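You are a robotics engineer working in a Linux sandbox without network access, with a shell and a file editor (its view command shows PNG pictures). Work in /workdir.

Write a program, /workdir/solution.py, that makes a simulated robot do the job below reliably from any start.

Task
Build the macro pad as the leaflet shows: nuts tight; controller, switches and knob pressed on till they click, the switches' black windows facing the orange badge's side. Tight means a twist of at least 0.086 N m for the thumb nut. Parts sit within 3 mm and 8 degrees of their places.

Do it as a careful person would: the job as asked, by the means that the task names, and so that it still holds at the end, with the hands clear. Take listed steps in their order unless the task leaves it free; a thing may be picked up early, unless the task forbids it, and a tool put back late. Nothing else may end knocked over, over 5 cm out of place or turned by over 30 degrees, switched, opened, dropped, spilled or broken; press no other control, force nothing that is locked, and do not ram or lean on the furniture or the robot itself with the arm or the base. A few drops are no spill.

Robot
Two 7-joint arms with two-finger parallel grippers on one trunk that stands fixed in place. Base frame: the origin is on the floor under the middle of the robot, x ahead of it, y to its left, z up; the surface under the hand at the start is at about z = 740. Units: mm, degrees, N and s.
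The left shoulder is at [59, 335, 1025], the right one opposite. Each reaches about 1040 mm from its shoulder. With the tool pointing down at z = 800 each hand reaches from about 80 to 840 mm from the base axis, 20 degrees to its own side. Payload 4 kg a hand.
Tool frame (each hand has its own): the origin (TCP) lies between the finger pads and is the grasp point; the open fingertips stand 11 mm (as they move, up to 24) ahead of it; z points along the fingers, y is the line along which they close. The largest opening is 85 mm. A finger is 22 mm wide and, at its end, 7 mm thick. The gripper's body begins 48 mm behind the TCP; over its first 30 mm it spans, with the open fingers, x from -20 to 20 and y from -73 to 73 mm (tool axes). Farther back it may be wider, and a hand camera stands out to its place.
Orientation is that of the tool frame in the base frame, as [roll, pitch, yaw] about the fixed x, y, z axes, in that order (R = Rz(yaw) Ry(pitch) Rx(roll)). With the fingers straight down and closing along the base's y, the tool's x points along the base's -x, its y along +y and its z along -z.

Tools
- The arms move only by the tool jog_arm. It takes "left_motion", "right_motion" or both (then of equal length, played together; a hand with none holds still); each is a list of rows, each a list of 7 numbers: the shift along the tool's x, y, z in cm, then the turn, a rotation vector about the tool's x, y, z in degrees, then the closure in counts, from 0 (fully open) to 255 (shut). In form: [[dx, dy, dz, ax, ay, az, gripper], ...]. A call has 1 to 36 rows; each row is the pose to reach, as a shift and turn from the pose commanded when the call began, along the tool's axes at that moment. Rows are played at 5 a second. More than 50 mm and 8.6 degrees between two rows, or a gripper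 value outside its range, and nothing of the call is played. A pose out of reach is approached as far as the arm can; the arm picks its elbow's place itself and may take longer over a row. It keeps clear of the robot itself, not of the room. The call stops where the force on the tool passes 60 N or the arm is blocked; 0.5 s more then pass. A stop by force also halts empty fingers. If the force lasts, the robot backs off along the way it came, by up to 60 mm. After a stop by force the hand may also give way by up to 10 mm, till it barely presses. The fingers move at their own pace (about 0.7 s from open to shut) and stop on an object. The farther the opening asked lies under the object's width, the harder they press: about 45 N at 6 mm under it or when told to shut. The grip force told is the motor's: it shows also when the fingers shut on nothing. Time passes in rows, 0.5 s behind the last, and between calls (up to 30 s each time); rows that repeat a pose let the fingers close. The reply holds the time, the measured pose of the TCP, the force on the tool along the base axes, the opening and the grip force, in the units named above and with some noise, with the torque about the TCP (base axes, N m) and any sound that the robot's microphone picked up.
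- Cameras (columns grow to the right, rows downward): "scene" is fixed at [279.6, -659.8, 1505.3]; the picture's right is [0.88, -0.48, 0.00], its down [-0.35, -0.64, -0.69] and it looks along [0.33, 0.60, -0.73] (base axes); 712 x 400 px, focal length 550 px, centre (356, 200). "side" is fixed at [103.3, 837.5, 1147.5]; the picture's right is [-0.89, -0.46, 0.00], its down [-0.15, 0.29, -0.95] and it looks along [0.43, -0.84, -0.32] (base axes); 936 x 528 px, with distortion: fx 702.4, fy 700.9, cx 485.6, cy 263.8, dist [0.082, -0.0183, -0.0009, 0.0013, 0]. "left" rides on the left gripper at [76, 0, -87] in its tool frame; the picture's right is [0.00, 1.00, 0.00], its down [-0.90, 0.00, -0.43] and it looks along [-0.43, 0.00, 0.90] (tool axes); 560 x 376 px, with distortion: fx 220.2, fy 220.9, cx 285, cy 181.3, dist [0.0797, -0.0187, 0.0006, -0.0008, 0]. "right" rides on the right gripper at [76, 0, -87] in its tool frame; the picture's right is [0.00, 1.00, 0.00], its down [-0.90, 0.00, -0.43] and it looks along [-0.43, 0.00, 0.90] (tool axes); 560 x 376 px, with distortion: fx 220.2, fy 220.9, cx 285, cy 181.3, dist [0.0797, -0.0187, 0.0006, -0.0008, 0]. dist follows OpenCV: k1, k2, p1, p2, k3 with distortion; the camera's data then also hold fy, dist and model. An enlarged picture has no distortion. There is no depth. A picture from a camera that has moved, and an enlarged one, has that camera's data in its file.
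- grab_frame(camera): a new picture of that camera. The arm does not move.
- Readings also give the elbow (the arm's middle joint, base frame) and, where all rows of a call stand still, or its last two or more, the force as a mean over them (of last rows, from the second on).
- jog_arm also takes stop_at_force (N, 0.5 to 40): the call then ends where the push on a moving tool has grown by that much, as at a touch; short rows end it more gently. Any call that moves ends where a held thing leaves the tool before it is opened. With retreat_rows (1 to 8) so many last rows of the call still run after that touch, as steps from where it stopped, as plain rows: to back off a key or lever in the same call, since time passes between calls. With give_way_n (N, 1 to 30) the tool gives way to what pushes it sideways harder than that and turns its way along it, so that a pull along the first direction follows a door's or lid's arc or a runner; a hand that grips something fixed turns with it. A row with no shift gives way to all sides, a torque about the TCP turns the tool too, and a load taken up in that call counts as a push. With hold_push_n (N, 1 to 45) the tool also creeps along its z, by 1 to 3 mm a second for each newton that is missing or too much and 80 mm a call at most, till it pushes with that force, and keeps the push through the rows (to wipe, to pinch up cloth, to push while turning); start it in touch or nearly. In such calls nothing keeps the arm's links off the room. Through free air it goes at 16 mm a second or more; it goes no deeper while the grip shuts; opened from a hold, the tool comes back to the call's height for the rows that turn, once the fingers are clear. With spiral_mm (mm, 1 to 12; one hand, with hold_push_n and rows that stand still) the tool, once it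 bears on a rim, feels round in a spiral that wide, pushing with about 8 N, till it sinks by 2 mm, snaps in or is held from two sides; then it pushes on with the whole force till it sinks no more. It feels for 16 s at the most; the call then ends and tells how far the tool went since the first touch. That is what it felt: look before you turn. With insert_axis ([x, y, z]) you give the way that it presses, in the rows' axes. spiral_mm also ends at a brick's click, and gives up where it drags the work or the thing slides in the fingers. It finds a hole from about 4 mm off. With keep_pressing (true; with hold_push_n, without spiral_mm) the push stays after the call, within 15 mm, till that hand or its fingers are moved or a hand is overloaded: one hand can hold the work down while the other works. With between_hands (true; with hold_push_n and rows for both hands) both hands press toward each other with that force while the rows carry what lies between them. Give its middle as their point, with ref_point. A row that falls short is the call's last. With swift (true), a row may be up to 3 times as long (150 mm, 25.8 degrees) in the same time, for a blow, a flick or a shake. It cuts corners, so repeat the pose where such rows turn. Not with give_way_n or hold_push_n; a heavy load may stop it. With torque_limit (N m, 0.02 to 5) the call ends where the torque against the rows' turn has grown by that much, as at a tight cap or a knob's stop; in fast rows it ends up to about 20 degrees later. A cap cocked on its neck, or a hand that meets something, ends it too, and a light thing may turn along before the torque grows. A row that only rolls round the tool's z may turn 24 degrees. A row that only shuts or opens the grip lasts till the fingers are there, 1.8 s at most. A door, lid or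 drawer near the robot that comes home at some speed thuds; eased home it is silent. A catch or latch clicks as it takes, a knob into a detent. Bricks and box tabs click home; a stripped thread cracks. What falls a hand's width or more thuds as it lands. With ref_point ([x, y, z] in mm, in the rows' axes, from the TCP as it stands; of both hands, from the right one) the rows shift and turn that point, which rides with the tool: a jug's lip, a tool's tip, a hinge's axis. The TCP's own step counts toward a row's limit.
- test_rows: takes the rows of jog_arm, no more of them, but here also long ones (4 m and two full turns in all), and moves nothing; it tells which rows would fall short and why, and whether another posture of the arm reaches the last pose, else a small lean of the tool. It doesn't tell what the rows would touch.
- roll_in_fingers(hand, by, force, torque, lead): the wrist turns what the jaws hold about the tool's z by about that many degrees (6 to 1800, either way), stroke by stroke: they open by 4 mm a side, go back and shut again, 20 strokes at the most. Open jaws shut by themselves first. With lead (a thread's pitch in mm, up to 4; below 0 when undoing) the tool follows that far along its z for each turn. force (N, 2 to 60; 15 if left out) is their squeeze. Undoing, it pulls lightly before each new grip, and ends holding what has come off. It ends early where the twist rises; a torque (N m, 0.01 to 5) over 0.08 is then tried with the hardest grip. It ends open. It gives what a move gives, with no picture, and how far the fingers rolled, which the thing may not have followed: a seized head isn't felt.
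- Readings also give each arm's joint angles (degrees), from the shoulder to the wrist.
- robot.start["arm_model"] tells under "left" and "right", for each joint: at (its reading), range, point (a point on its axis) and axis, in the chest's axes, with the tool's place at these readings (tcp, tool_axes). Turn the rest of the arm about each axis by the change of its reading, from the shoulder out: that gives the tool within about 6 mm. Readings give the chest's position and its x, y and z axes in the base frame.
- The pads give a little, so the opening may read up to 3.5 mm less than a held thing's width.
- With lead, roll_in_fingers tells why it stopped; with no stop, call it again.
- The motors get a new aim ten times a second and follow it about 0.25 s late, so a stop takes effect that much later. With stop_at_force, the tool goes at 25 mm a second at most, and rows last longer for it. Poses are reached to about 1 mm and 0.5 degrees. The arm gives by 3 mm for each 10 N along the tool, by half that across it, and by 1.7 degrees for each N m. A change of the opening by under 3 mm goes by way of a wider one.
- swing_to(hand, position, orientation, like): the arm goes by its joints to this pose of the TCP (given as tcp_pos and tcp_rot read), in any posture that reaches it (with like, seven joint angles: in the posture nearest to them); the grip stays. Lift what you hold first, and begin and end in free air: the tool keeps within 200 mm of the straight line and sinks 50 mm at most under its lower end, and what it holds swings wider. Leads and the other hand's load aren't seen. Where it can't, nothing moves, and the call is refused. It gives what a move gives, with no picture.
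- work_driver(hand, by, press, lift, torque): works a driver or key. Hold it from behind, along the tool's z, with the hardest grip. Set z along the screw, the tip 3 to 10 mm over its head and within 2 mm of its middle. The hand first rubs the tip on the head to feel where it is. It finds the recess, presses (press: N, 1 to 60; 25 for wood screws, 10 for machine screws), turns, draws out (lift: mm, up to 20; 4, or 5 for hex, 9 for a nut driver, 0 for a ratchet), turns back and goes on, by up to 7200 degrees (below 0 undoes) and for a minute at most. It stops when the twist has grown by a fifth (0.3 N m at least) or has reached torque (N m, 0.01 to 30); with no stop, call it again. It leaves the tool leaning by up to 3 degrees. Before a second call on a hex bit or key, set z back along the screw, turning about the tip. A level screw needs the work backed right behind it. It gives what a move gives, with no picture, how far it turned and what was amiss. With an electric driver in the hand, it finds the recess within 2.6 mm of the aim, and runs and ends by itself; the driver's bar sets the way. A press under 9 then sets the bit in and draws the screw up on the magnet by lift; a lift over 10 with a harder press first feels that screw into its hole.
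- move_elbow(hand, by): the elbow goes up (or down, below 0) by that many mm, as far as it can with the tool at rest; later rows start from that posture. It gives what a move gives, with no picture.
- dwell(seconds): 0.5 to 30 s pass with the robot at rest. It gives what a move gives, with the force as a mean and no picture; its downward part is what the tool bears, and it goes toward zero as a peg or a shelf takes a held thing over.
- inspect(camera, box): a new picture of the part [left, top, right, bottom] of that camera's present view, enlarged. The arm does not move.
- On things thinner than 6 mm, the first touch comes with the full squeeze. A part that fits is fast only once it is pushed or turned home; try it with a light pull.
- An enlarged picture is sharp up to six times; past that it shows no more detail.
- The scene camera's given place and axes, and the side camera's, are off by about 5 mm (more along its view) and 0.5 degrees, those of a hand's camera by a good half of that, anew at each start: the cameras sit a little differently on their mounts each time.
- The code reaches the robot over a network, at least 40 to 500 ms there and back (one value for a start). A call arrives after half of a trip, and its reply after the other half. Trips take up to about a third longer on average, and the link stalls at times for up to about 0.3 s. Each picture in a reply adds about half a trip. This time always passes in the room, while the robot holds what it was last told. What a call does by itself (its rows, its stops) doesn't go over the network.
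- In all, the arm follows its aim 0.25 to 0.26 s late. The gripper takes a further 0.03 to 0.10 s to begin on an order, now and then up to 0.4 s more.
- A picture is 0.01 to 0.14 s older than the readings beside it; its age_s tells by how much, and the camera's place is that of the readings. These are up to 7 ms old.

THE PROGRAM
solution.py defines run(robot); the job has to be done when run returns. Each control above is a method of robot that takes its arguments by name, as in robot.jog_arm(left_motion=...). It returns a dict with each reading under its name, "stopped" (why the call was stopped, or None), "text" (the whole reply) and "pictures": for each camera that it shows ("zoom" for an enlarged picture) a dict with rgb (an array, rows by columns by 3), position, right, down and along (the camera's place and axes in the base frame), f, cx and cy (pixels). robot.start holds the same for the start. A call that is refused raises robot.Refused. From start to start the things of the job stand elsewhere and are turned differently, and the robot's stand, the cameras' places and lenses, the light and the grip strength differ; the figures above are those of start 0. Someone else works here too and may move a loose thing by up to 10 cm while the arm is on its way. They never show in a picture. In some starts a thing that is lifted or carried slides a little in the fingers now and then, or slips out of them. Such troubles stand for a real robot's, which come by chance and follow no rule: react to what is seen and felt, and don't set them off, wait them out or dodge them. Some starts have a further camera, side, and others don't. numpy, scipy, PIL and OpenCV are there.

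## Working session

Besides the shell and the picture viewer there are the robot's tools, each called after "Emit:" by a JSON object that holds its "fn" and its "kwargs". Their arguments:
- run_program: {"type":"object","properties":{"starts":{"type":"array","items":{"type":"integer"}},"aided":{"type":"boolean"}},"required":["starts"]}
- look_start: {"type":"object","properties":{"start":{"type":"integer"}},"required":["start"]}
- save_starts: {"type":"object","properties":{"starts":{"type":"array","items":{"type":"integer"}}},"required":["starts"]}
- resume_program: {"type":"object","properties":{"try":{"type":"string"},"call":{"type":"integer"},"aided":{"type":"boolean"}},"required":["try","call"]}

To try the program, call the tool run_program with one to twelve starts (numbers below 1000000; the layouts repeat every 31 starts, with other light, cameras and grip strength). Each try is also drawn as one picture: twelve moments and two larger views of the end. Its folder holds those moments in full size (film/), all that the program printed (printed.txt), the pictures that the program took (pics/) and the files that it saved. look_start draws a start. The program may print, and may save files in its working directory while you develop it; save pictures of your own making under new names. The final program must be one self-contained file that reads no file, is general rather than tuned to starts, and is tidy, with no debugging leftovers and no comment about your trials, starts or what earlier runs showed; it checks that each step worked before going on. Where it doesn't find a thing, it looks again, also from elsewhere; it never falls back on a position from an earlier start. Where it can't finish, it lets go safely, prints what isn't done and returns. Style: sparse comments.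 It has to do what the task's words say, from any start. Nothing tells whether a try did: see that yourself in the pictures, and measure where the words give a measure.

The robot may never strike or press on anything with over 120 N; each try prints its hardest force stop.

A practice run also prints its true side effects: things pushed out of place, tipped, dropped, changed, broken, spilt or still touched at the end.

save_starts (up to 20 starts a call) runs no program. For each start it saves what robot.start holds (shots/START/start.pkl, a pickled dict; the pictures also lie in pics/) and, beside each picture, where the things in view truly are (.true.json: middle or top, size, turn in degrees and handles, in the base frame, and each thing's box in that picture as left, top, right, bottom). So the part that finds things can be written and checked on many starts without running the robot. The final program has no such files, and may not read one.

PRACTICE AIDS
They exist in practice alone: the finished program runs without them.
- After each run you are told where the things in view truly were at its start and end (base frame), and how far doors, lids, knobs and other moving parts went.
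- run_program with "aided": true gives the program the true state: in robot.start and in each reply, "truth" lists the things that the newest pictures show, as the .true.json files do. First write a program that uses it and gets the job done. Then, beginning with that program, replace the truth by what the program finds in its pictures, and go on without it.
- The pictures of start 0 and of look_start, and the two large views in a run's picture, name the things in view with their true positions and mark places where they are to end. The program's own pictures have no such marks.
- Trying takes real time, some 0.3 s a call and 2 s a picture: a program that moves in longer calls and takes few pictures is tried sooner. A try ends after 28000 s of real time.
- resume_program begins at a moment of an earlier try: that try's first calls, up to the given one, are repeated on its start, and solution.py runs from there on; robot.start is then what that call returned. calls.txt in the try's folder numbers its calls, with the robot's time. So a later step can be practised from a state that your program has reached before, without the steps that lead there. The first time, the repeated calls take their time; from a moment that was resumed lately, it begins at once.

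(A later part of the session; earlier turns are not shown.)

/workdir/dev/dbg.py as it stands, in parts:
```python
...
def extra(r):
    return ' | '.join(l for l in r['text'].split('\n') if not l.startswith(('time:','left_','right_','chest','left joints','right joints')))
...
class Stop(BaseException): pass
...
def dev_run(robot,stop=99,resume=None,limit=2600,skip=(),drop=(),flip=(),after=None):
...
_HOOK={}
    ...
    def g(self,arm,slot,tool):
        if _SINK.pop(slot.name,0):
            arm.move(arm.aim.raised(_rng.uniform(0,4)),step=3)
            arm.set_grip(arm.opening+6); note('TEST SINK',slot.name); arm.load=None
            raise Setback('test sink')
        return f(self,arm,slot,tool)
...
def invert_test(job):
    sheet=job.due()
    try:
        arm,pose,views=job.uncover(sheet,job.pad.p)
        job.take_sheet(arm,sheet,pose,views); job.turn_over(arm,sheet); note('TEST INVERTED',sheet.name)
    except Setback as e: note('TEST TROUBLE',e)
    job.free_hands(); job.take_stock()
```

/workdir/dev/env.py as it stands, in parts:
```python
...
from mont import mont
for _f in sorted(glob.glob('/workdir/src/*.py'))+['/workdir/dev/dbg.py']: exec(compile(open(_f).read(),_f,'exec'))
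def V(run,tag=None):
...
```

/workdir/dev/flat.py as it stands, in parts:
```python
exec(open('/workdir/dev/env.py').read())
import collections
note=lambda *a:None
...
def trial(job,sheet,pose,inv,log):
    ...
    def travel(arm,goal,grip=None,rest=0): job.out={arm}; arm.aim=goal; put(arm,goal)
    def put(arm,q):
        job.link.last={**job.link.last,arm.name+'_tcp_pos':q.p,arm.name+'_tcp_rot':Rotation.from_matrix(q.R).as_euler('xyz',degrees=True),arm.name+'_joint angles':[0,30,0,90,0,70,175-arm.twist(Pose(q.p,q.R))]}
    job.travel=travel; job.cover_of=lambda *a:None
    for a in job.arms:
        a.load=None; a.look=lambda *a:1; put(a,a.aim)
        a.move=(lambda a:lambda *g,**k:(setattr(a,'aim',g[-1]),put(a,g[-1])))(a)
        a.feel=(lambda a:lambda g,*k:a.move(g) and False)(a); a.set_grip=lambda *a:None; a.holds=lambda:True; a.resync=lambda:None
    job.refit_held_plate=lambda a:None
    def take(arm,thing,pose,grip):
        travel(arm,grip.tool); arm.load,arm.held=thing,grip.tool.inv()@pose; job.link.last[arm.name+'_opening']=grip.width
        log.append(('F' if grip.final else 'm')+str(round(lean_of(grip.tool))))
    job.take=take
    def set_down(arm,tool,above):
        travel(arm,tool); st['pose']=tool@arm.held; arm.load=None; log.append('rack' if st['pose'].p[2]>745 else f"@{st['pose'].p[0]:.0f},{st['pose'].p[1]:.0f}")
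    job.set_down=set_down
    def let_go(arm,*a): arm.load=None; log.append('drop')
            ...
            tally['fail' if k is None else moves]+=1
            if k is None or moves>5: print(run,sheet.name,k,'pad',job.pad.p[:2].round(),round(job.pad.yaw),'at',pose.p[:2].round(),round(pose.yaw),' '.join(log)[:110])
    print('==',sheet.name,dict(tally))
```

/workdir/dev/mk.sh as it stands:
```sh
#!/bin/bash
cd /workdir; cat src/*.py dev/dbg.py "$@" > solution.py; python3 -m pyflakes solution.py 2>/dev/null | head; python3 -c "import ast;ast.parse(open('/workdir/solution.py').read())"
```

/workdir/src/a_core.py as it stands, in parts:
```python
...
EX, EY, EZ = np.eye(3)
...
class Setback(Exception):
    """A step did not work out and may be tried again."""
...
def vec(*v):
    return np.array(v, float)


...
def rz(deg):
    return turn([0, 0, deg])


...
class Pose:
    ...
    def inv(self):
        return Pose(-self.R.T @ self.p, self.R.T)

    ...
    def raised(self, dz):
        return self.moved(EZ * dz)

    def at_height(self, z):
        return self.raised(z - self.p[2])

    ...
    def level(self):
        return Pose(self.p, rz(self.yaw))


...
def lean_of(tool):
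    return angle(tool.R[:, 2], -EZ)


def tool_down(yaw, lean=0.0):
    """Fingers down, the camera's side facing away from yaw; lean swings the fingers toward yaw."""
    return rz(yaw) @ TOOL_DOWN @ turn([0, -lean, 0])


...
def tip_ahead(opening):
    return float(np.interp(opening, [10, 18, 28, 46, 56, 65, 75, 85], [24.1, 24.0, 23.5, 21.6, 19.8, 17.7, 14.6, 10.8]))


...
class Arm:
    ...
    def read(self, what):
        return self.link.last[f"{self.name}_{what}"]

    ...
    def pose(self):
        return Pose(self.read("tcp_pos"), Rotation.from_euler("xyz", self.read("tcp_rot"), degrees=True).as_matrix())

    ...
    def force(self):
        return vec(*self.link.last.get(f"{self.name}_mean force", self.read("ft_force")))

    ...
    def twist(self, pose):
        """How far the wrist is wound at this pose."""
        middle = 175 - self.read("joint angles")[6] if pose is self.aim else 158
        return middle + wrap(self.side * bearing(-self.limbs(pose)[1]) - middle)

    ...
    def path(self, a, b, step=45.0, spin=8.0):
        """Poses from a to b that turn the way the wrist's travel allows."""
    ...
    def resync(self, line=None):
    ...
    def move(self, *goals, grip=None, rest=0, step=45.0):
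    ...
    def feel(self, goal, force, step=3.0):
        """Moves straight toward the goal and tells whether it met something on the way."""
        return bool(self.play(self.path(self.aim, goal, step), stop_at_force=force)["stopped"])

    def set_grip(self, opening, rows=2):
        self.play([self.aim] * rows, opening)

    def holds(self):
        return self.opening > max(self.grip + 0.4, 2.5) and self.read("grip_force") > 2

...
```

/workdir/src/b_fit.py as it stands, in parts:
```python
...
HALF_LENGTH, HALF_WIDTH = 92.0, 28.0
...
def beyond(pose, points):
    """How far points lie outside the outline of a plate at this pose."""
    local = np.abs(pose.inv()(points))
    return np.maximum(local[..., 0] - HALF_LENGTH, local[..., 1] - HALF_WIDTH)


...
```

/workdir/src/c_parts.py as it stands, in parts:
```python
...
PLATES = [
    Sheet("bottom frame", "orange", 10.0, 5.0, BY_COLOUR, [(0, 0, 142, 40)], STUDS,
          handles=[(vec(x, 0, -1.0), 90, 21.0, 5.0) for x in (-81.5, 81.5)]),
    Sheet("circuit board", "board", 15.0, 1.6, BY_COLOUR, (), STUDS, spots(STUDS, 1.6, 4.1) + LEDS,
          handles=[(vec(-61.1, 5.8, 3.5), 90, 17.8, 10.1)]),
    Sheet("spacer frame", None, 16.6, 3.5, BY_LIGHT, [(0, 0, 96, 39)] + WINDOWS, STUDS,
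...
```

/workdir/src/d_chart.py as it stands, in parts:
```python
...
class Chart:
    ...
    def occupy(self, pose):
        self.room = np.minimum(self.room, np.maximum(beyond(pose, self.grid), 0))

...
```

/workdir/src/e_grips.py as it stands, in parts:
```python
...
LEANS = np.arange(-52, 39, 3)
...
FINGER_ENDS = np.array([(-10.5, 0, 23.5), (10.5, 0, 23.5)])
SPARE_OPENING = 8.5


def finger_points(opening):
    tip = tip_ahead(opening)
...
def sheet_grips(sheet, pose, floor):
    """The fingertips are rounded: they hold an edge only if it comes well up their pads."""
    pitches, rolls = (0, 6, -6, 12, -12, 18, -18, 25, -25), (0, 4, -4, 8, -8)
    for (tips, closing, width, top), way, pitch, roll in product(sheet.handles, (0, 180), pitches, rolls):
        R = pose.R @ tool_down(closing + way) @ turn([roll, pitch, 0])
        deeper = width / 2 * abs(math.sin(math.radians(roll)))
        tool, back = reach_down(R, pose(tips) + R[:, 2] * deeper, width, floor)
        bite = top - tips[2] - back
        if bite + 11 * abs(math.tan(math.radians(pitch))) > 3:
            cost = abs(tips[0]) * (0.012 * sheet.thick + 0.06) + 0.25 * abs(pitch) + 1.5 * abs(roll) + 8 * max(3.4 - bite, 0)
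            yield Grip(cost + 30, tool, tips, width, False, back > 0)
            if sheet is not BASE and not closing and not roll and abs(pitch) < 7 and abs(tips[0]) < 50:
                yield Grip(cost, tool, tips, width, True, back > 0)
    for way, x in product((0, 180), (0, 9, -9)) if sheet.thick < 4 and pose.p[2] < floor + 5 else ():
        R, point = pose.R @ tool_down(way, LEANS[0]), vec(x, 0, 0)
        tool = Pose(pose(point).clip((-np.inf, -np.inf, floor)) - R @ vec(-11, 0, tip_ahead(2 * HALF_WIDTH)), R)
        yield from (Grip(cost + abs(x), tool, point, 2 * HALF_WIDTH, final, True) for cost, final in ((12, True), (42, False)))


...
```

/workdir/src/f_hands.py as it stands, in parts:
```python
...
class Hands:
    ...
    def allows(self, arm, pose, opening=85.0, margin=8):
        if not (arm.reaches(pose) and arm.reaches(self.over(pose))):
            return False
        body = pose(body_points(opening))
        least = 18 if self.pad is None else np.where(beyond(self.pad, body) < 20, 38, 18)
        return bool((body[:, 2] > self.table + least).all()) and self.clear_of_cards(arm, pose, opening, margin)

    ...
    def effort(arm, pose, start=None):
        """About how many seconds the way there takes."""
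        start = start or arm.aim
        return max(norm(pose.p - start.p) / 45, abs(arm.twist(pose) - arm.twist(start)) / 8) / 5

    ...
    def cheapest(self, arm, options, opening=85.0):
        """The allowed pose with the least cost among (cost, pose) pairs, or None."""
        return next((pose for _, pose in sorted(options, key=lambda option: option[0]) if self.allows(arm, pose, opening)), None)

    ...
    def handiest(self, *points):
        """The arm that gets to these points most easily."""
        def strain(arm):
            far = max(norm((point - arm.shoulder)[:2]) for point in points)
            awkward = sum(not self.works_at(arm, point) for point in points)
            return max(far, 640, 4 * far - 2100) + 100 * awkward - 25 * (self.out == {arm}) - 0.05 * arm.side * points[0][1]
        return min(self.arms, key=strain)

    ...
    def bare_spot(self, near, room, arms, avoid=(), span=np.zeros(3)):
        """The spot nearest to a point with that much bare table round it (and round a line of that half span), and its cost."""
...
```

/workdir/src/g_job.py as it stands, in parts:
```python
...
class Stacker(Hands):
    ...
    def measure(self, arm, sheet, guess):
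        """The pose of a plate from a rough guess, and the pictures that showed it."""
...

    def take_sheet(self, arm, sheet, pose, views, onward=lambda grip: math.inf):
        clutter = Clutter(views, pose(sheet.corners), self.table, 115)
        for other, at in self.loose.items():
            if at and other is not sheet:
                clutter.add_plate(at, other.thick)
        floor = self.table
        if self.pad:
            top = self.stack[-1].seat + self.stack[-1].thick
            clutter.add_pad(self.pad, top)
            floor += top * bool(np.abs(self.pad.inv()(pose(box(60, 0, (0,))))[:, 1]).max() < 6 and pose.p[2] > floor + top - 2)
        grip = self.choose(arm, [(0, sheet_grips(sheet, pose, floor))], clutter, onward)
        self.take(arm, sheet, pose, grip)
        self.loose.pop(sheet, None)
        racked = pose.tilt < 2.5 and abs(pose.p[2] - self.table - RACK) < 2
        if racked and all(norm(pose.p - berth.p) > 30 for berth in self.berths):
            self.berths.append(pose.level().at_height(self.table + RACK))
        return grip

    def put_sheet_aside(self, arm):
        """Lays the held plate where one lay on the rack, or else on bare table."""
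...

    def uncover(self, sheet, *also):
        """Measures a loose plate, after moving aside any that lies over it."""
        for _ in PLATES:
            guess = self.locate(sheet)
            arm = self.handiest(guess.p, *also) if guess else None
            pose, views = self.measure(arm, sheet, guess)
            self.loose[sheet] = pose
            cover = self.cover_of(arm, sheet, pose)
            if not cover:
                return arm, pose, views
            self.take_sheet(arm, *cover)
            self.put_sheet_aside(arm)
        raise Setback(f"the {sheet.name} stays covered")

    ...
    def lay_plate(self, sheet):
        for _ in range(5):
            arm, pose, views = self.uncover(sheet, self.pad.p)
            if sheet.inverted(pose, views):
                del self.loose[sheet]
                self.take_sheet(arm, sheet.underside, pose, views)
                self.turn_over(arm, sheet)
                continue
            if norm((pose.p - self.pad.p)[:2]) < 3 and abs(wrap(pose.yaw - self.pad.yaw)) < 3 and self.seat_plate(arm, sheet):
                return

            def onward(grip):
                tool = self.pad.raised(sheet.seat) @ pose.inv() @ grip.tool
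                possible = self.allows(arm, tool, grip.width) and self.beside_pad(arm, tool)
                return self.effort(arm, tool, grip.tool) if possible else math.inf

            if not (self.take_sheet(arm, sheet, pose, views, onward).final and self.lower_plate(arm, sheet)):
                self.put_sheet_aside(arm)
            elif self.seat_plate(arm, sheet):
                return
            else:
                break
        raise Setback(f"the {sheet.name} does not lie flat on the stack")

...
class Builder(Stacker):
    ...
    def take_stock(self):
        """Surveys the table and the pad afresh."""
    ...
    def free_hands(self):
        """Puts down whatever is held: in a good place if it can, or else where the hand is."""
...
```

```bash
cd /workdir; echo; grep -c "SLIP" runs/0[23]*/printed.txt | awk -F: '{s+=$2} END {print s}'; grep -h -o "the [a-z ]* slipped out" runs/0[23]*/printed.txt | sort | uniq -c
```

```text
73
      6 the bottom frame slipped out
      6 the circuit board slipped out
      4 the controller slipped out
     24 the green switch slipped out
      2 the knob slipped out
     12 the spacer frame slipped out
      6 the steel base slipped out
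     14 the switch plate slipped out
      2 the thumb nut slipped out
     26 the yellow switch slipped out
```

```bash
cd /workdir; grep -H -A3 "\] \(switch plate\|circuit board\) <\[.* \(739\|740\|741\)\.[0-9 ]*\] tilt" runs/0[123]*/printed.txt | grep -v "038_" | grep -v " side \| chart " | cut -c6-190 | head -70; echo; grep -l "STEP 8" runs/0[123]*/printed.txt | wc -l; grep -H "TROUBLE the \(switch plate\|circuit board\|spacer frame\|bottom frame\) slipped" runs/0[123]*/printed.txt | cut -c6-100
```

```text
011_start15/printed.txt:[44 61s] circuit board <[359.82 125.02 739.67] tilt 0.5 yaw 101.0> 0.96
011_start15/printed.txt-Traceback (most recent call last):
011_start15/printed.txt-  File "<frozen runpy>", line 203, in _run_module_as_main
011_start15/printed.txt-  File "<frozen runpy>", line 88, in _run_code

021_start0/printed.txt:[127 238s] circuit board <[387.11  68.93 740.33] tilt 0.6 yaw 90.0> scores [0.51, 0.52] from guess [ 1.11 -1.07  0.33]
021_start0/printed.txt-[127 238s] grip left final cost 0.0 4.68 lean 0.59 at [ 0.   0.  -1.8] crowd 0.0
021_start0/printed.txt-[130 246s] took False -0.32 opening 46.3 force 1.1 off [ 0.56 -1.87 -3.8 ]
021_start0/printed.txt-circuit board: the fingers did not get the circuit board

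021_start0/printed.txt:[160 299s] circuit board <[386.05  81.41 740.46] tilt 0.2 yaw -90.2> scores [0.95, 0.65] from guess [-0.08  0.01 -0.12]
021_start0/printed.txt-[160 299s] grip left final cost 0.0 3.29 lean 0.15 at [ 0.   0.  -1.8] crowd 0.0

021_start0/printed.txt:[193 363s] circuit board <[387.13  80.87 740.78] tilt 0.3 yaw -90.2> scores [0.95, 0.64] from guess [0.23 0.26 0.1 ]
021_start0/printed.txt-[193 363s] grip left final cost 1.58 4.79 lean 0.34 at [-20.    0.   -1.8] crowd 0.0

021_start0/printed.txt:[228 431s] circuit board <[387.77  80.43 740.51] tilt 0.3 yaw -90.0> scores [0.93, 0.63] from guess [ 0.19 -0.04  0.08]
021_start0/printed.txt-[228 431s] grip left final cost 1.58 4.94 lean 0.31 at [20.   0.  -1.8] crowd 0.0

021_start0/printed.txt:[261 492s] circuit board <[389.99  78.99 740.4 ] tilt 0.3 yaw -89.9> scores [0.94, 0.64] from guess [-0.09  0.   -0.14]
021_start0/printed.txt-[261 492s] grip left final cost 3.17 6.32 lean 0.35 at [-40.    0.   -1.8] crowd 0.0

021_start0/printed.txt:[295 560s] circuit board <[389.44  78.95 740.29] tilt 0.6 yaw -90.0> scores [0.93, 0.63] from guess [ 0.13  0.24 -0.11]
021_start0/printed.txt-[295 560s] grip left final cost 3.17 6.52 lean 0.59 at [40.   0.  -1.8] crowd 0.0

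021_start0/printed.txt:[328 623s] circuit board <[388.94  78.21 740.25] tilt 0.3 yaw -90.3> scores [0.92, 0.64] from guess [ 0.33 -0.06 -0.52]
021_start0/printed.txt-[328 623s] grip left final cost 0.0 23.26 lean 0.29 at [ 0.   0.  -1.8] crowd 0.0

021_start0/printed.txt:[361 686s] circuit board <[389.77  78.1  740.58] tilt 0.5 yaw -90.4> scores [0.93, 0.63] from guess [ 0.01 -0.03  0.51]
021_start0/printed.txt-[361 686s] grip left final cost 1.58 24.77 lean 0.47 at [-20.    0.   -1.8] crowd 0.0

021_start13/printed.txt:[142 250s] circuit board <[451.35 240.62 740.1 ] tilt 0.3 yaw -93.0> scores [0.49, 0.5] from guess [-0.65 -3.38  0.4 ]
021_start13/printed.txt-[142 250s] grip left final cost 0.0 7.7 lean 0.31 at [ 0.   0.  -1.8] crowd 0.0
021_start13/printed.txt-[146 262s] took False -0.33 opening 46.8 force 2.1 off [-0.78  0.1  -4.26]
021_start13/printed.txt-circuit board: the fingers did not get the circuit board

021_start13/printed.txt:[177 312s] circuit board <[454.77 254.21 740.03] tilt 0.6 yaw 87.1> scores [0.95, 0.64] from guess [0.41 0.15 0.08]
021_start13/printed.txt-[177 312s] grip left final cost 0.0 3.81 lean 0.56 at [ 0.   0.  -1.8] crowd 0.0

021_start13/printed.txt:[210 371s] circuit board <[453.98 254.03 740.14] tilt 0.4 yaw 87.1> scores [0.95, 0.64] from guess [-0.4   0.31  0.39]
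021_start13/printed.txt-[210 371s] grip left final cost 1.58 5.36 lean 0.38 at [20.   0.  -1.8] crowd 0.0

021_start13/printed.txt:[243 426s] circuit board <[453.06 253.81 740.19] tilt 0.2 yaw 87.4> scores [0.94, 0.63] from guess [-0.33  0.12  0.41]
021_start13/printed.txt-[243 426s] grip left final cost 3.17 6.92 lean 0.24 at [40.   0.  -1.8] crowd 0.0

021_start13/printed.txt:[276 483s] circuit board <[454.38 253.65 739.94] tilt 0.7 yaw 87.0> scores [0.95, 0.64] from guess [-0.23  0.06 -0.32]
021_start13/printed.txt-[276 483s] grip left final cost 1.58 5.41 lean 0.69 at [-20.    0.   -1.8] crowd 0.0

021_start13/printed.txt:[309 539s] circuit board <[454.04 253.28 740.25] tilt 0.1 yaw 87.1> scores [0.92, 0.61] from guess [-0.17  0.03  0.41]
021_start13/printed.txt-[309 539s] grip left final cost 3.17 7.02 lean 0.08 at [-40.    0.   -1.8] crowd 0.0

021_start13/printed.txt:[342 593s] circuit board <[456.29 253.24 740.25] tilt 0.5 yaw 87.5> scores [0.93, 0.62] from guess [-0.17  0.12  0.42]
021_start13/printed.txt-[342 593s] grip left final cost 0.0 23.8 lean 0.53 at [ 0.   0.  -1.8] crowd 0.0

021_start13/printed.txt:[375 651s] circuit board <[455.05 253.   740.17] tilt 0.2 yaw 87.4> scores [0.95, 0.64] from guess [0.07 0.23 0.34]
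021_start13/printed.txt-[375 651s] grip left final cost 1.58 25.36 lean 0.16 at [20.   0.  -1.8] crowd 0.0

021_start3/printed.txt:[107 192s] circuit board <[595.41 212.64 740.16] tilt 0.1 yaw -45.1> scores [0.93, 0.58] from guess [-0.59 -1.36  0.26]
021_start3/printed.txt-[107 192s] grip left final cost 0.0 1.57 lean 0.09 at [ 0.   0.  -1.8] crowd 0.0
021_start3/printed.txt-[110 198s] took False -0.48 opening 46.3 force 0.1 off [ 1.19 -1.09 -4.42]
021_start3/printed.txt-circuit board: the fingers did not get the circuit board

021_start3/printed.txt:[140 244s] circuit board <[596.78 213.41 740.15] tilt 0.2 yaw -44.8> scores [0.93, 0.61] from guess [ 0.2   0.   -0.35]
021_start3/printed.txt-[140 244s] grip left final cost 1.58 6.24 lean 0.2 at [-20.    0.   -1.8] crowd 0.0

021_start3/printed.txt:[173 303s] circuit board <[597.53 213.5  740.2 ] tilt 0.2 yaw -44.9> scores [0.93, 0.61] from guess [ 0.3   0.37 -0.25]
021_start3/printed.txt-[173 303s] grip left final cost 1.58 6.46 lean 0.15 at [20.   0.  -1.8] crowd 0.0

021_start3/printed.txt:[206 359s] circuit board <[597.18 213.17 740.2 ] tilt 0.2 yaw -45.2> scores [0.94, 0.61] from guess [ 0.02  0.26 -0.36]
021_start3/printed.txt-[206 359s] grip left final cost 3.17 7.72 lean 0.23 at [-40.    0.   -1.8] crowd 0.0

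42
025_start0/printed.txt:[113 218s] TROUBLE the spacer frame slipped out of the fingers
025_start13/printed.txt:[80 163s] TROUBLE the bottom frame slipped out of the fingers
025_start13/printed.txt:[159 299s] TROUBLE the spacer frame slipped out of the fingers
026_start2/printed.txt:[131 200s] TROUBLE the switch plate slipped out of the fingers
028_start13/printed.txt:[127 233s] TROUBLE the spacer frame slipped out of the fingers
030_start3/printed.txt:[114 204s] TROUBLE the circuit board slipped out of the fingers
030_start3/printed.txt:[191 330s] TROUBLE the circuit board slipped out of the fingers
030_start7/printed.txt:[196 388s] TROUBLE the switch plate slipped out of the fingers
032_start14/printed.txt:[133 222s] TROUBLE the spacer frame slipped out of the fingers
033_start15/printed.txt:[85 134s] TROUBLE the circuit board slipped out of the fingers
034_start33/printed.txt:[132 234s] TROUBLE the switch plate slipped out of the fingers
034_start43/printed.txt:[66 94s] TROUBLE the bottom frame slipped out of the fingers
036_start2/printed.txt:[141 195s] TROUBLE the switch plate slipped out of the fingers
036_start41/printed.txt:[109 147s] TROUBLE the spacer frame slipped out of the fingers
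036_start7/printed.txt:[80 151s] TROUBLE the bottom frame slipped out of the fingers
037_start2/printed.txt:[128 180s] TROUBLE the spacer frame slipped out of the fingers
037_start41/printed.txt:[137 178s] TROUBLE the switch plate slipped out of the fingers
037_start41/printed.txt:[211 262s] TROUBLE the switch plate slipped out of the fingers
037_start41/printed.txt:[262 333s] TROUBLE the switch plate slipped out of the fingers
```

```bash
cd /workdir; for r in 026_start2 030_start7 034_start33 036_start2 037_start41; do echo == $r; grep -B1 -A12 "TROUBLE the switch plate slipped" runs/$r/printed.txt | grep "SLIP\|switch plate <\|grip \|took\|TROUBLE" | cut -c1-170; done; grep -H "grip .* lean 5[12]\..* at \[ *-\?[09]\. *0\. *0\.\]" -A3 runs/0[23]*/printed.txt | cut -c6-170 | head -30; grep -h "SLIP" runs/0[23]*/printed.txt | cut -c1-200 | head -12
```

```text
== 026_start2
[131 200s] TROUBLE the switch plate slipped out of the fingers
[159 235s] switch plate <[725.93 288.19 751.85] tilt 0.2 yaw -89.7> scores [0.91, 0.7] from guess [-0.07  0.01 -0.14]
[159 235s] grip left final cost 3.84 7.51 lean 6.02 at [30.   0.  -3.3] crowd 0.01
[164 243s] took False -0.44 opening 56.2 force 31.6 off [ 0.78 -1.82  0.46]
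== 030_start7
[196 388s] TROUBLE the switch plate slipped out of the fingers
[226 435s] switch plate <[468.46 191.69 757.51] tilt 12.5 yaw 94.5> scores [0.92, 0.75] from guess [ 0.1   0.36 -0.11]
[226 435s] grip left final cost 0.0 3.02 lean 12.53 at [ 0.   0.  -3.3] crowd 0.01
[229 444s] took False 0.26 opening 46.8 force 4.4 off [ 0.48 -1.95 -5.1 ]
[231 448s] TROUBLE the fingers did not get the switch plate
[261 495s] switch plate <[464.53 191.3  758.09] tilt 12.6 yaw 94.4> scores [0.92, 0.76] from guess [0.29 0.17 0.53]
[261 495s] grip left final cost 0.94 4.68 lean 12.6 at [12.   0.  -3.3] crowd 0.02
[264 504s] took False -0.35 opening 46.8 force 3.2 off [ 0.13 -2.27 -5.16]
== 034_start33
[132 234s] TROUBLE the switch plate slipped out of the fingers
[162 276s] switch plate <[689.7  245.76 749.87] tilt 5.9 yaw -104.6> scores [0.85, 0.72] from guess [-0.02  0.5   0.26]
[162 276s] grip left final cost 0.94 4.19 lean 5.95 at [12.   0.  -3.3] crowd 0.0
[165 284s] took False -0.6 opening 55.9 force 30.7 off [-1.01  0.83 -0.02]
== 036_start2
[141 195s] TROUBLE the switch plate slipped out of the fingers
[172 226s] switch plate <[500.1   70.13 757.77] tilt 29.3 yaw -165.3> scores [0.92, 0.7] from guess [0.15 0.06 0.27]
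[172 226s] grip left final cost 2.34 4.78 lean 29.35 at [-30.    0.   -3.3] crowd 0.01
[175 232s] took True -0.27 opening 56.0 force 33.6 off [-0.04 -0.42  0.2 ]
== 037_start41
[137 178s] TROUBLE the switch plate slipped out of the fingers
[168 208s] switch plate <[518.06 150.88 739.54] tilt 0.5 yaw -125.6> scores [0.92, 0.77] from guess [0.07 0.03 0.02]
[168 208s] grip left final cost 21.0 23.59 lean 52.05 at [-9.  0.  0.] crowd 0.02
[171 216s] took True -0.65 opening 46.6 force 2.6 off [ 0.06 -0.58 -3.75]
[173 218s] TROUBLE the fingers did not get the switch plate
[204 250s] switch plate <[513.91 152.26 739.57] tilt 0.3 yaw -125.2> scores [0.91, 0.76] from guess [-0.11  0.33  0.02]
[204 250s] grip left final cost 21.0 41.92 lean 52.07 at [-9.  0.  0.] crowd 0.0
[207 257s] took False -1.14 opening 56.0 force 36.9 off [-0.89 -1.27 -1.24]
[211 262s] TROUBLE the switch plate slipped out of the fingers
[242 295s] switch plate <[534.18  14.93 755.73] tilt 34.4 yaw -132.8> scores [0.94, 0.75] from guess [-0.03  0.44 -0.21]
[242 295s] grip left moving cost 39.38 51.45 lean 22.35 at [-81.85   5.    -3.5 ] crowd 0.11
[246 304s] took False 0.79 opening 20.5 force 38.9 off [ 0.25  0.28 -0.85]
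[255 318s] switch plate <[425.76 259.13 751.91] tilt 1.7 yaw 101.8> scores [0.88, 0.74] from guess [ 0.66 -0.47  0.11]
[255 318s] grip left final cost 0.0 6.21 lean 1.67 at [ 0.   0.  -3.3] crowd 0.0
[258 326s] took False -0.12 opening 55.8 force 40.5 off [-0.21  0.1  -0.3 ]
[262 333s]    SLIP stopped in row 3 (left hand): the held thing left the tool; the commanded pose i [[507.3, 38.9, 796.6], [359.6, -446.2, 932.5]]
[262 333s] TROUBLE the switch plate slipped out of the fingers
[263 334s]    SLIP stopped in row 1 (left hand): the held thing left the tool; the commanded pose i [[507.7, 38.5, 797.1], [359.6, -446.2, 932.5]]
[263 334s] TROUBLE the left hand did not get there: stopped in row 1 (left hand): the held thing left the tool; the commanded pose is now the measured one
[295 368s] switch plate <[506.64  39.45 764.44] tilt 2.8 yaw -131.3> scores [0.89, 0.75] from guess [ 0.25  0.18 -0.55]
[319 398s] grip left final cost 0.0 2.04 lean 2.82 at [ 0.   0.  -3.3] crowd 0.0
[322 405s] took False -0.7 opening 56.0 force 38.0 off [ 0.24 -0.74  1.  ]
025_start7/printed.txt:[122 248s] grip left final cost 12.0 18.77 lean 51.82 at [0. 0. 0.] crowd 0.0
025_start7/printed.txt-[125 260s] took True -1.42 opening 56.1 force 32.3 off [-0.03  0.14 -0.35]
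025_start7/printed.txt-[128 264s] held <[-0.98  0.02 -0.48] tilt 0.3 yaw 0.1> 0.93 1 pad <[-0.6  -0.03  0.01] tilt 0.0 yaw -0.0> 0.89 view 49
025_start7/printed.txt-[131 270s] lowered False <[ 0.04 -0.2   3.44] tilt 0.2 yaw 0.1>

030_start7/printed.txt:[92 179s] grip left final cost 12.0 18.83 lean 51.83 at [0. 0. 0.] crowd 0.0
030_start7/printed.txt-[95 191s]    SLIP stopped in row 2 (left hand): the held thing left the tool; the commanded pose i [[572.5, 10.8, 763.0], [358.6, -443.6, 929.
030_start7/printed.txt-[95 191s] took True -0.58 opening 45.9 force 0.2 off [ 2.3  -0.02 -0.83]
030_start7/printed.txt-circuit board: the fingers did not get the circuit board

030_start7/printed.txt:[127 242s] grip left final cost 21.0 22.38 lean 51.98 at [-9.  0.  0.] crowd 0.0
030_start7/printed.txt-[130 256s] took True -0.96 opening 56.0 force 31.9 off [ 0.78 -0.54  0.61]
030_start7/printed.txt-[133 260s] held <[-0.69 -0.06  0.03] tilt 0.1 yaw 0.4> 0.93 1 pad <[-0.18 -0.58 -0.01] tilt 0.0 yaw -0.0> 0.91 view 52
030_start7/printed.txt-[141 273s] lowered False <[-0.01  0.61  2.97] tilt 0.3 yaw 0.0>

032_start7/printed.txt:[95 194s] grip left final cost 12.0 19.0 lean 51.86 at [0. 0. 0.] crowd 0.0
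032_start7/printed.txt-[98 206s]    SLIP stopped in row 2 (left hand): the held thing left the tool; the commanded pose i [[572.8, 11.5, 762.9], [359.3, -444.1, 930.
032_start7/printed.txt-[98 206s] took True -0.68 opening 46.5 force 0.3 off [ 1.72 -0.3  -1.4 ]
032_start7/printed.txt-circuit board: the fingers did not get the circuit board

032_start7/printed.txt:[130 258s] grip left final cost 12.0 33.36 lean 52.13 at [0. 0. 0.] crowd 0.0
032_start7/printed.txt-[133 272s] took True -1.47 opening 55.6 force 30.9 off [-0.51 -0.07 -0.71]
032_start7/printed.txt-[136 276s] held <[-0.18 -0.25 -0.72] tilt 0.2 yaw 0.0> 0.93 1 pad <[-0.44 -0.57 -0.01] tilt 0.0 yaw -0.2> 0.89 view 52
032_start7/printed.txt-[144 289s] lowered False <[-0.4   0.05  2.07] tilt 0.1 yaw -0.0>

036_start7/printed.txt:[251 441s] grip left final cost 12.0 13.01 lean 51.93 at [0. 0. 0.] crowd 0.0
036_start7/printed.txt-[254 452s] took True -1.17 opening 55.8 force 31.0 off [-0.3  -1.09 -0.76]
036_start7/printed.txt-[257 455s] held <[-0.65 -0.06  0.21] tilt 0.2 yaw 0.2> 0.93 1 pad <[ 0.06 -0.    0.  ] tilt 0.0 yaw -0.1> 0.89 view 93
036_start7/printed.txt-[260 461s] lowered <[-0.16 -0.23  2.17] tilt 0.1 yaw 0.0>

[113 218s]    SLIP stopped in row 8 (left hand): the held thing left the tool; the commanded pose i [[464.3, 56.5, 828.7], [358.8, -445.2, 931.1]]
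[355 1003s]    SLIP stopped in row 22 (right hand): the held thing left the tool; the commanded pose [[358.9, 447.0, 931.0], [466.9, 62.9, 827.8]]
[433 1161s]    SLIP heard: thud | stopped in row 3 (left hand): the held thing left the tool; the co [[530.6, 47.4, 822.9], [360.9, -445.7, 931.3]]
[80 163s]    SLIP stopped in row 15 (left hand): the held thing left the tool; the commanded pose  [[485.5, 81.7, 828.0], [360.4, -445.3, 930.5]]
[159 299s]    SLIP stopped in row 19 (left hand): the held thing left the tool; the commanded pose  [[384.4, 37.5, 828.9], [359.2, -444.6, 928.4]]
[471 1103s]    SLIP stopped in row 2 (right hand): the held thing left the tool; the commanded pose  [[358.1, 445.4, 930.3], [480.7, -194.1, 781.5]]
[61 131s]    SLIP stopped in row 7 (left hand): the held thing left the tool; the commanded pose i [[561.2, 63.4, 826.3], [359.6, -443.4, 929.7]]
[131 200s]    SLIP stopped in row 6 (left hand): the held thing left the tool; the commanded pose i [[724.4, 273.6, 827.3], [359.9, -445.0, 929.0]]
[837 1830s]    SLIP stopped in row 2 (left hand): the held thing left the tool; the commanded pose i [[555.4, 113.6, 778.3], [356.9, -444.9, 929.3]]
[855 2081s]    SLIP stopped in row 5 (left hand): the held thing left the tool; the commanded pose i [[518.7, 19.9, 831.8], [357.6, -446.7, 927.1]]
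[1153 2786s]    SLIP stopped in row 7 (left hand): the held thing left the tool; the commanded pose i [[523.4, 13.2, 828.9], [358.8, -444.9, 928.9]]
[1254 3010s]    SLIP stopped in row 4 (left hand): the held thing left the tool; the commanded pose i [[504.8, 76.4, 847.1], [360.2, -443.3, 929.9]]
```

```bash
cd /workdir; grep -h DRAG runs/03*/printed.txt | head -4; python3 - <<'E'
import sys; sys.path.insert(0,'/workdir/dev'); from ed import *
rep('g_job','''    def take_sheet(self, arm, sheet, pose, views, onward=lambda grip: math.inf):
''','''    def gets_at(self, arm, sheet, pose):
        return any(self.allows(arm, grip.tool, grip.width + SPARE_OPENING) for grip in sheet_grips(sheet, pose, self.table))

    def slide_sheet(self, arm, pose):
        """Guides a thin plate over the table, between the fingertips, to where a leaning hand can take it."""
        gap = beyond(pose, self.chart.grid)
        things = self.chart.grid[(self.chart.room <= 0) & (gap > 6) & (gap < 170)]
        opening, options = 2 * HALF_WIDTH - 2, []
        for by, x, y in product(range(-90, 91, 15), *[range(-80, 81, 20)] * 2):
            way = [Pose(pose.p + t * vec(x, y, 0), rz(pose.yaw + t * by)).at_height(self.table) for t in np.linspace(0, 1, 5)]
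            if any(all(self.allows(arm, way[-1] @ Pose((0, 0, 0), rz(off + end)) @ SCOOP) for off in (-8, 8)) for end in (0, 180)):
                swept = np.count_nonzero(np.min([beyond(at, things) for at in way[1:]], 0) < 8)
                options += [(swept + abs(by) / 5 + math.hypot(x, y) / 5, [at @ between for at in way])
                            for between in (Pose(EZ * tip_ahead(opening), tool_down(end)) for end in (0, 180))]
        options.sort(key=lambda option: option[0])
        way = next((way for _, way in options if all(self.allows(arm, tool) for tool in way)
                    and abs(arm.twist(way[-1]) - arm.twist(way[0])) < 150), None)
        if way:
            note("slide", pose, way[-1], options[0][0])
            self.travel(arm, way[0].raised(25), opening + SPARE_OPENING + 2, rest=1)
            if arm.feel(way[0].raised(-5), 3.5, 4.5) and arm.pose.p[2] < way[0].p[2] + 1:
                arm.set_grip(opening)
                arm.play(arm.path(arm.aim, way[-1].at_height(arm.aim.p[2]), 5, 4), hold_push_n=4)
                note("slid", way[-1].inv() @ arm.pose, arm.force, arm.opening, extra(self.link.last))
                arm.resync()
            self.let_go(arm)

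    def take_sheet(self, arm, sheet, pose, views, onward=lambda grip: math.inf):
        if pose.p[2] < self.table + 3 and not self.gets_at(arm, sheet, pose):
            self.slide_sheet(arm, pose)
            raise Setback(f"the {sheet.name} lay where the fingers could not get at it")
''')
rep('e_grips','''        R, point = pose.R @ tool_down(way, LEANS[0]), vec(x, 0, 0)
        tool = Pose(pose(point).clip((-np.inf, -np.inf, floor)) - R @ vec(-11, 0, tip_ahead(2 * HALF_WIDTH)), R)
''','''        point = vec(x, 0, 0)
        tool = Pose(pose(point).clip((-np.inf, -np.inf, floor)), pose.R @ rz(way)) @ SCOOP
''')
rep('e_grips','''SPARE_OPENING = 8.5
''','''SPARE_OPENING = 8.5
# Leaning this far, the corners of the pads catch a thin plate that lies flat.
SCOOP = Pose((0, 0, 0), tool_down(0, LEANS[0])) @ Pose((11, 0, -tip_ahead(2 * HALF_WIDTH)))
''')
rep('g_job','''            arm = self.handiest(guess.p, *also) if guess else None
''','''            flat = guess and sheet.thick < 2 and guess.p[2] < self.table + 3
            arm = guess and self.handiest(guess.p, self.pad.p, *(berth.p for berth in self.berths[:1] if flat))
''')
rep('g_job','def uncover(self, sheet, *also):','def uncover(self, sheet):')
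rep('g_job','self.uncover(sheet, self.pad.p)','self.uncover(sheet)')
s=open('/workdir/dev/dbg.py').read().replace('job.uncover(sheet,job.pad.p)','job.uncover(sheet)'); open('/workdir/dev/dbg.py','w').write(s)
s=open('/workdir/dev/flat.py').read()
s=s.replace("    job.refit_held_plate=","""    def slide(arm,pose):
        t0=time.time(); f=arm.feel; arm.feel=lambda g,*k:arm.move(g) or True
        def play(poses,**k): st['pose']=poses[-1]@arm.aim.inv()@st['pose']; arm.move(poses[-1]); log.append(f"slid{st['pose'].p[0]:.0f},{st['pose'].p[1]:.0f},{st['pose'].yaw:.0f}({time.time()-t0:.0f}s)")
        arm.play=play; Stacker.slide_sheet(job,arm,pose); arm.feel=f
    job.slide_sheet=slide
    job.refit_held_plate=""").replace("if k is None or moves>5","if k is None or moves>3 or k>1").replace("[:110]","[:150]")
open('/workdir/dev/flat.py','w').write(s)
E
grep -n "uncover(" src/*.py; time timeout 550 python3 dev/flat.py 7 3 2>&1 | tail -30
```

```text
[72 136s] DRAG left [-4.21  0.    9.69] [-3.5, 0.4, 10.1]
[74 142s] DRAG left [-0.58 -5.33  9.59] [0.2, -4.6, 9.6]
[80 155s] DRAG right [-5.33  0.16  9.9 ] [-6.2, 1.2, 10.3]
[82 161s] DRAG right [-0.51 -6.06 10.51] [-2.2, -5.3, 10.6]
src/g_job.py:147:    def uncover(self, sheet):
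src/g_job.py:352:            arm, pose, views = self.uncover(sheet)
031_start3 skip
031_start9 skip
034_start44 skip
== switch plate {2: 33, 1: 6}
real	0m51.673s
user	0m50.956s
sys	0m0.316s
```

```bash
cd /workdir; cat >> dev/dbg.py <<'E'

def lay_flat(job,good):
    sheet=PLATES[3]
    for _ in range(3):
        arm,pose,views=job.uncover(sheet); g=job.take_sheet(arm,sheet,pose,views)
        if g.width>50 and lean_of(g.tool)<20: break
        job.put_sheet_aside(arm)
    options=[]
    for yaw,near in product(range(0,360,15),(vec(450,0,0),vec(600,150,0),vec(420,250,0),vec(550,-100,0))):
        R=rz(yaw); spot,cost=job.bare_spot(near,42,[arm],span=R[:,0]*66); at=Pose(spot,R)
        if job.gets_at(job.handiest(spot,job.pad.p,job.berths[0].p),sheet,at)==good: options.append((cost,at@arm.held.inv()))
    tool=job.cheapest(arm,options,arm.opening); job.set_down(arm,tool,45); job.loose[sheet]=tool@arm.held; job.chart.occupy(job.loose[sheet])
    note('TEST FLAT',job.loose[sheet])
def flat_test(job):
    try: lay_flat(job,False)
    except Setback as e: note('TEST TROUBLE',e)
    job.free_hands(); job.take_stock()
def scoop_test(job):
    sheet=PLATES[3]
    try:
        lay_flat(job,True)
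        for lean,push,squeeze in [(-52,3.5,10),(-52,9,10),(-52,3.5,3),(-52,9,3),(-38,9,3),(0,9,3)]*2:
            guess=job.loose[sheet]; arm=job.handiest(guess.p,job.pad.p,job.berths[0].p)
            pose=job.loose[sheet]=job.measure(arm,sheet,guess)[0].level().at_height(job.table)
            tools=[pose@Pose((0,0,0),tool_down(w,lean))@Pose((11,0,-tip_ahead(56))) for w in (0,180)]
            tool=job.cheapest(arm,[(job.effort(arm,t),t) for t in tools],65)
            if tool is None: note('TEST no tool'); continue
            job.travel(arm,tool.raised(20),64.5,rest=1); arm.feel(tool.raised(-8),push,4.5); F=arm.force[2]
            arm.set_grip(56-squeeze,3); o=[arm.opening]; G=arm.read('grip_force'); F2=arm.force[2]
            arm.play([arm.aim.raised(z) for z in (4,8,14,20,20)]); o.append(arm.opening); h=[arm.holds()]
            arm.play([arm.aim.raised(z) for z in (40,40,0,0,0,0,0,0)]); o.append(arm.opening); h.append(arm.holds())
            note('TEST SCOOP',lean,push,squeeze,'F',F,F2,'G',G,arm.read('grip_force'),o,h)
            arm.feel(tool.raised(-3),2.5,4.5); job.let_go(arm)
        arm,pose,views=job.uncover(sheet); job.take_sheet(arm,sheet,pose,views); job.put_sheet_aside(arm)
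    except Setback as e: note('TEST TROUBLE',e)
    job.free_hands(); job.take_stock()
E
cat > /tmp/main.py <<'E'
def run(robot):
    _HOOK.update({6:scoop_test,7:flat_test}); dev_run(robot,stop=8,limit=1100)
E
dev/mk.sh /tmp/main.py; (timeout 900 python3 dev/flat.py 567 2 inv > /tmp/f5.txt 2>&1 &); (timeout 900 python3 dev/flat.py 456 3 > /tmp/f6.txt 2>&1 &)
```

```text
(no output)
```

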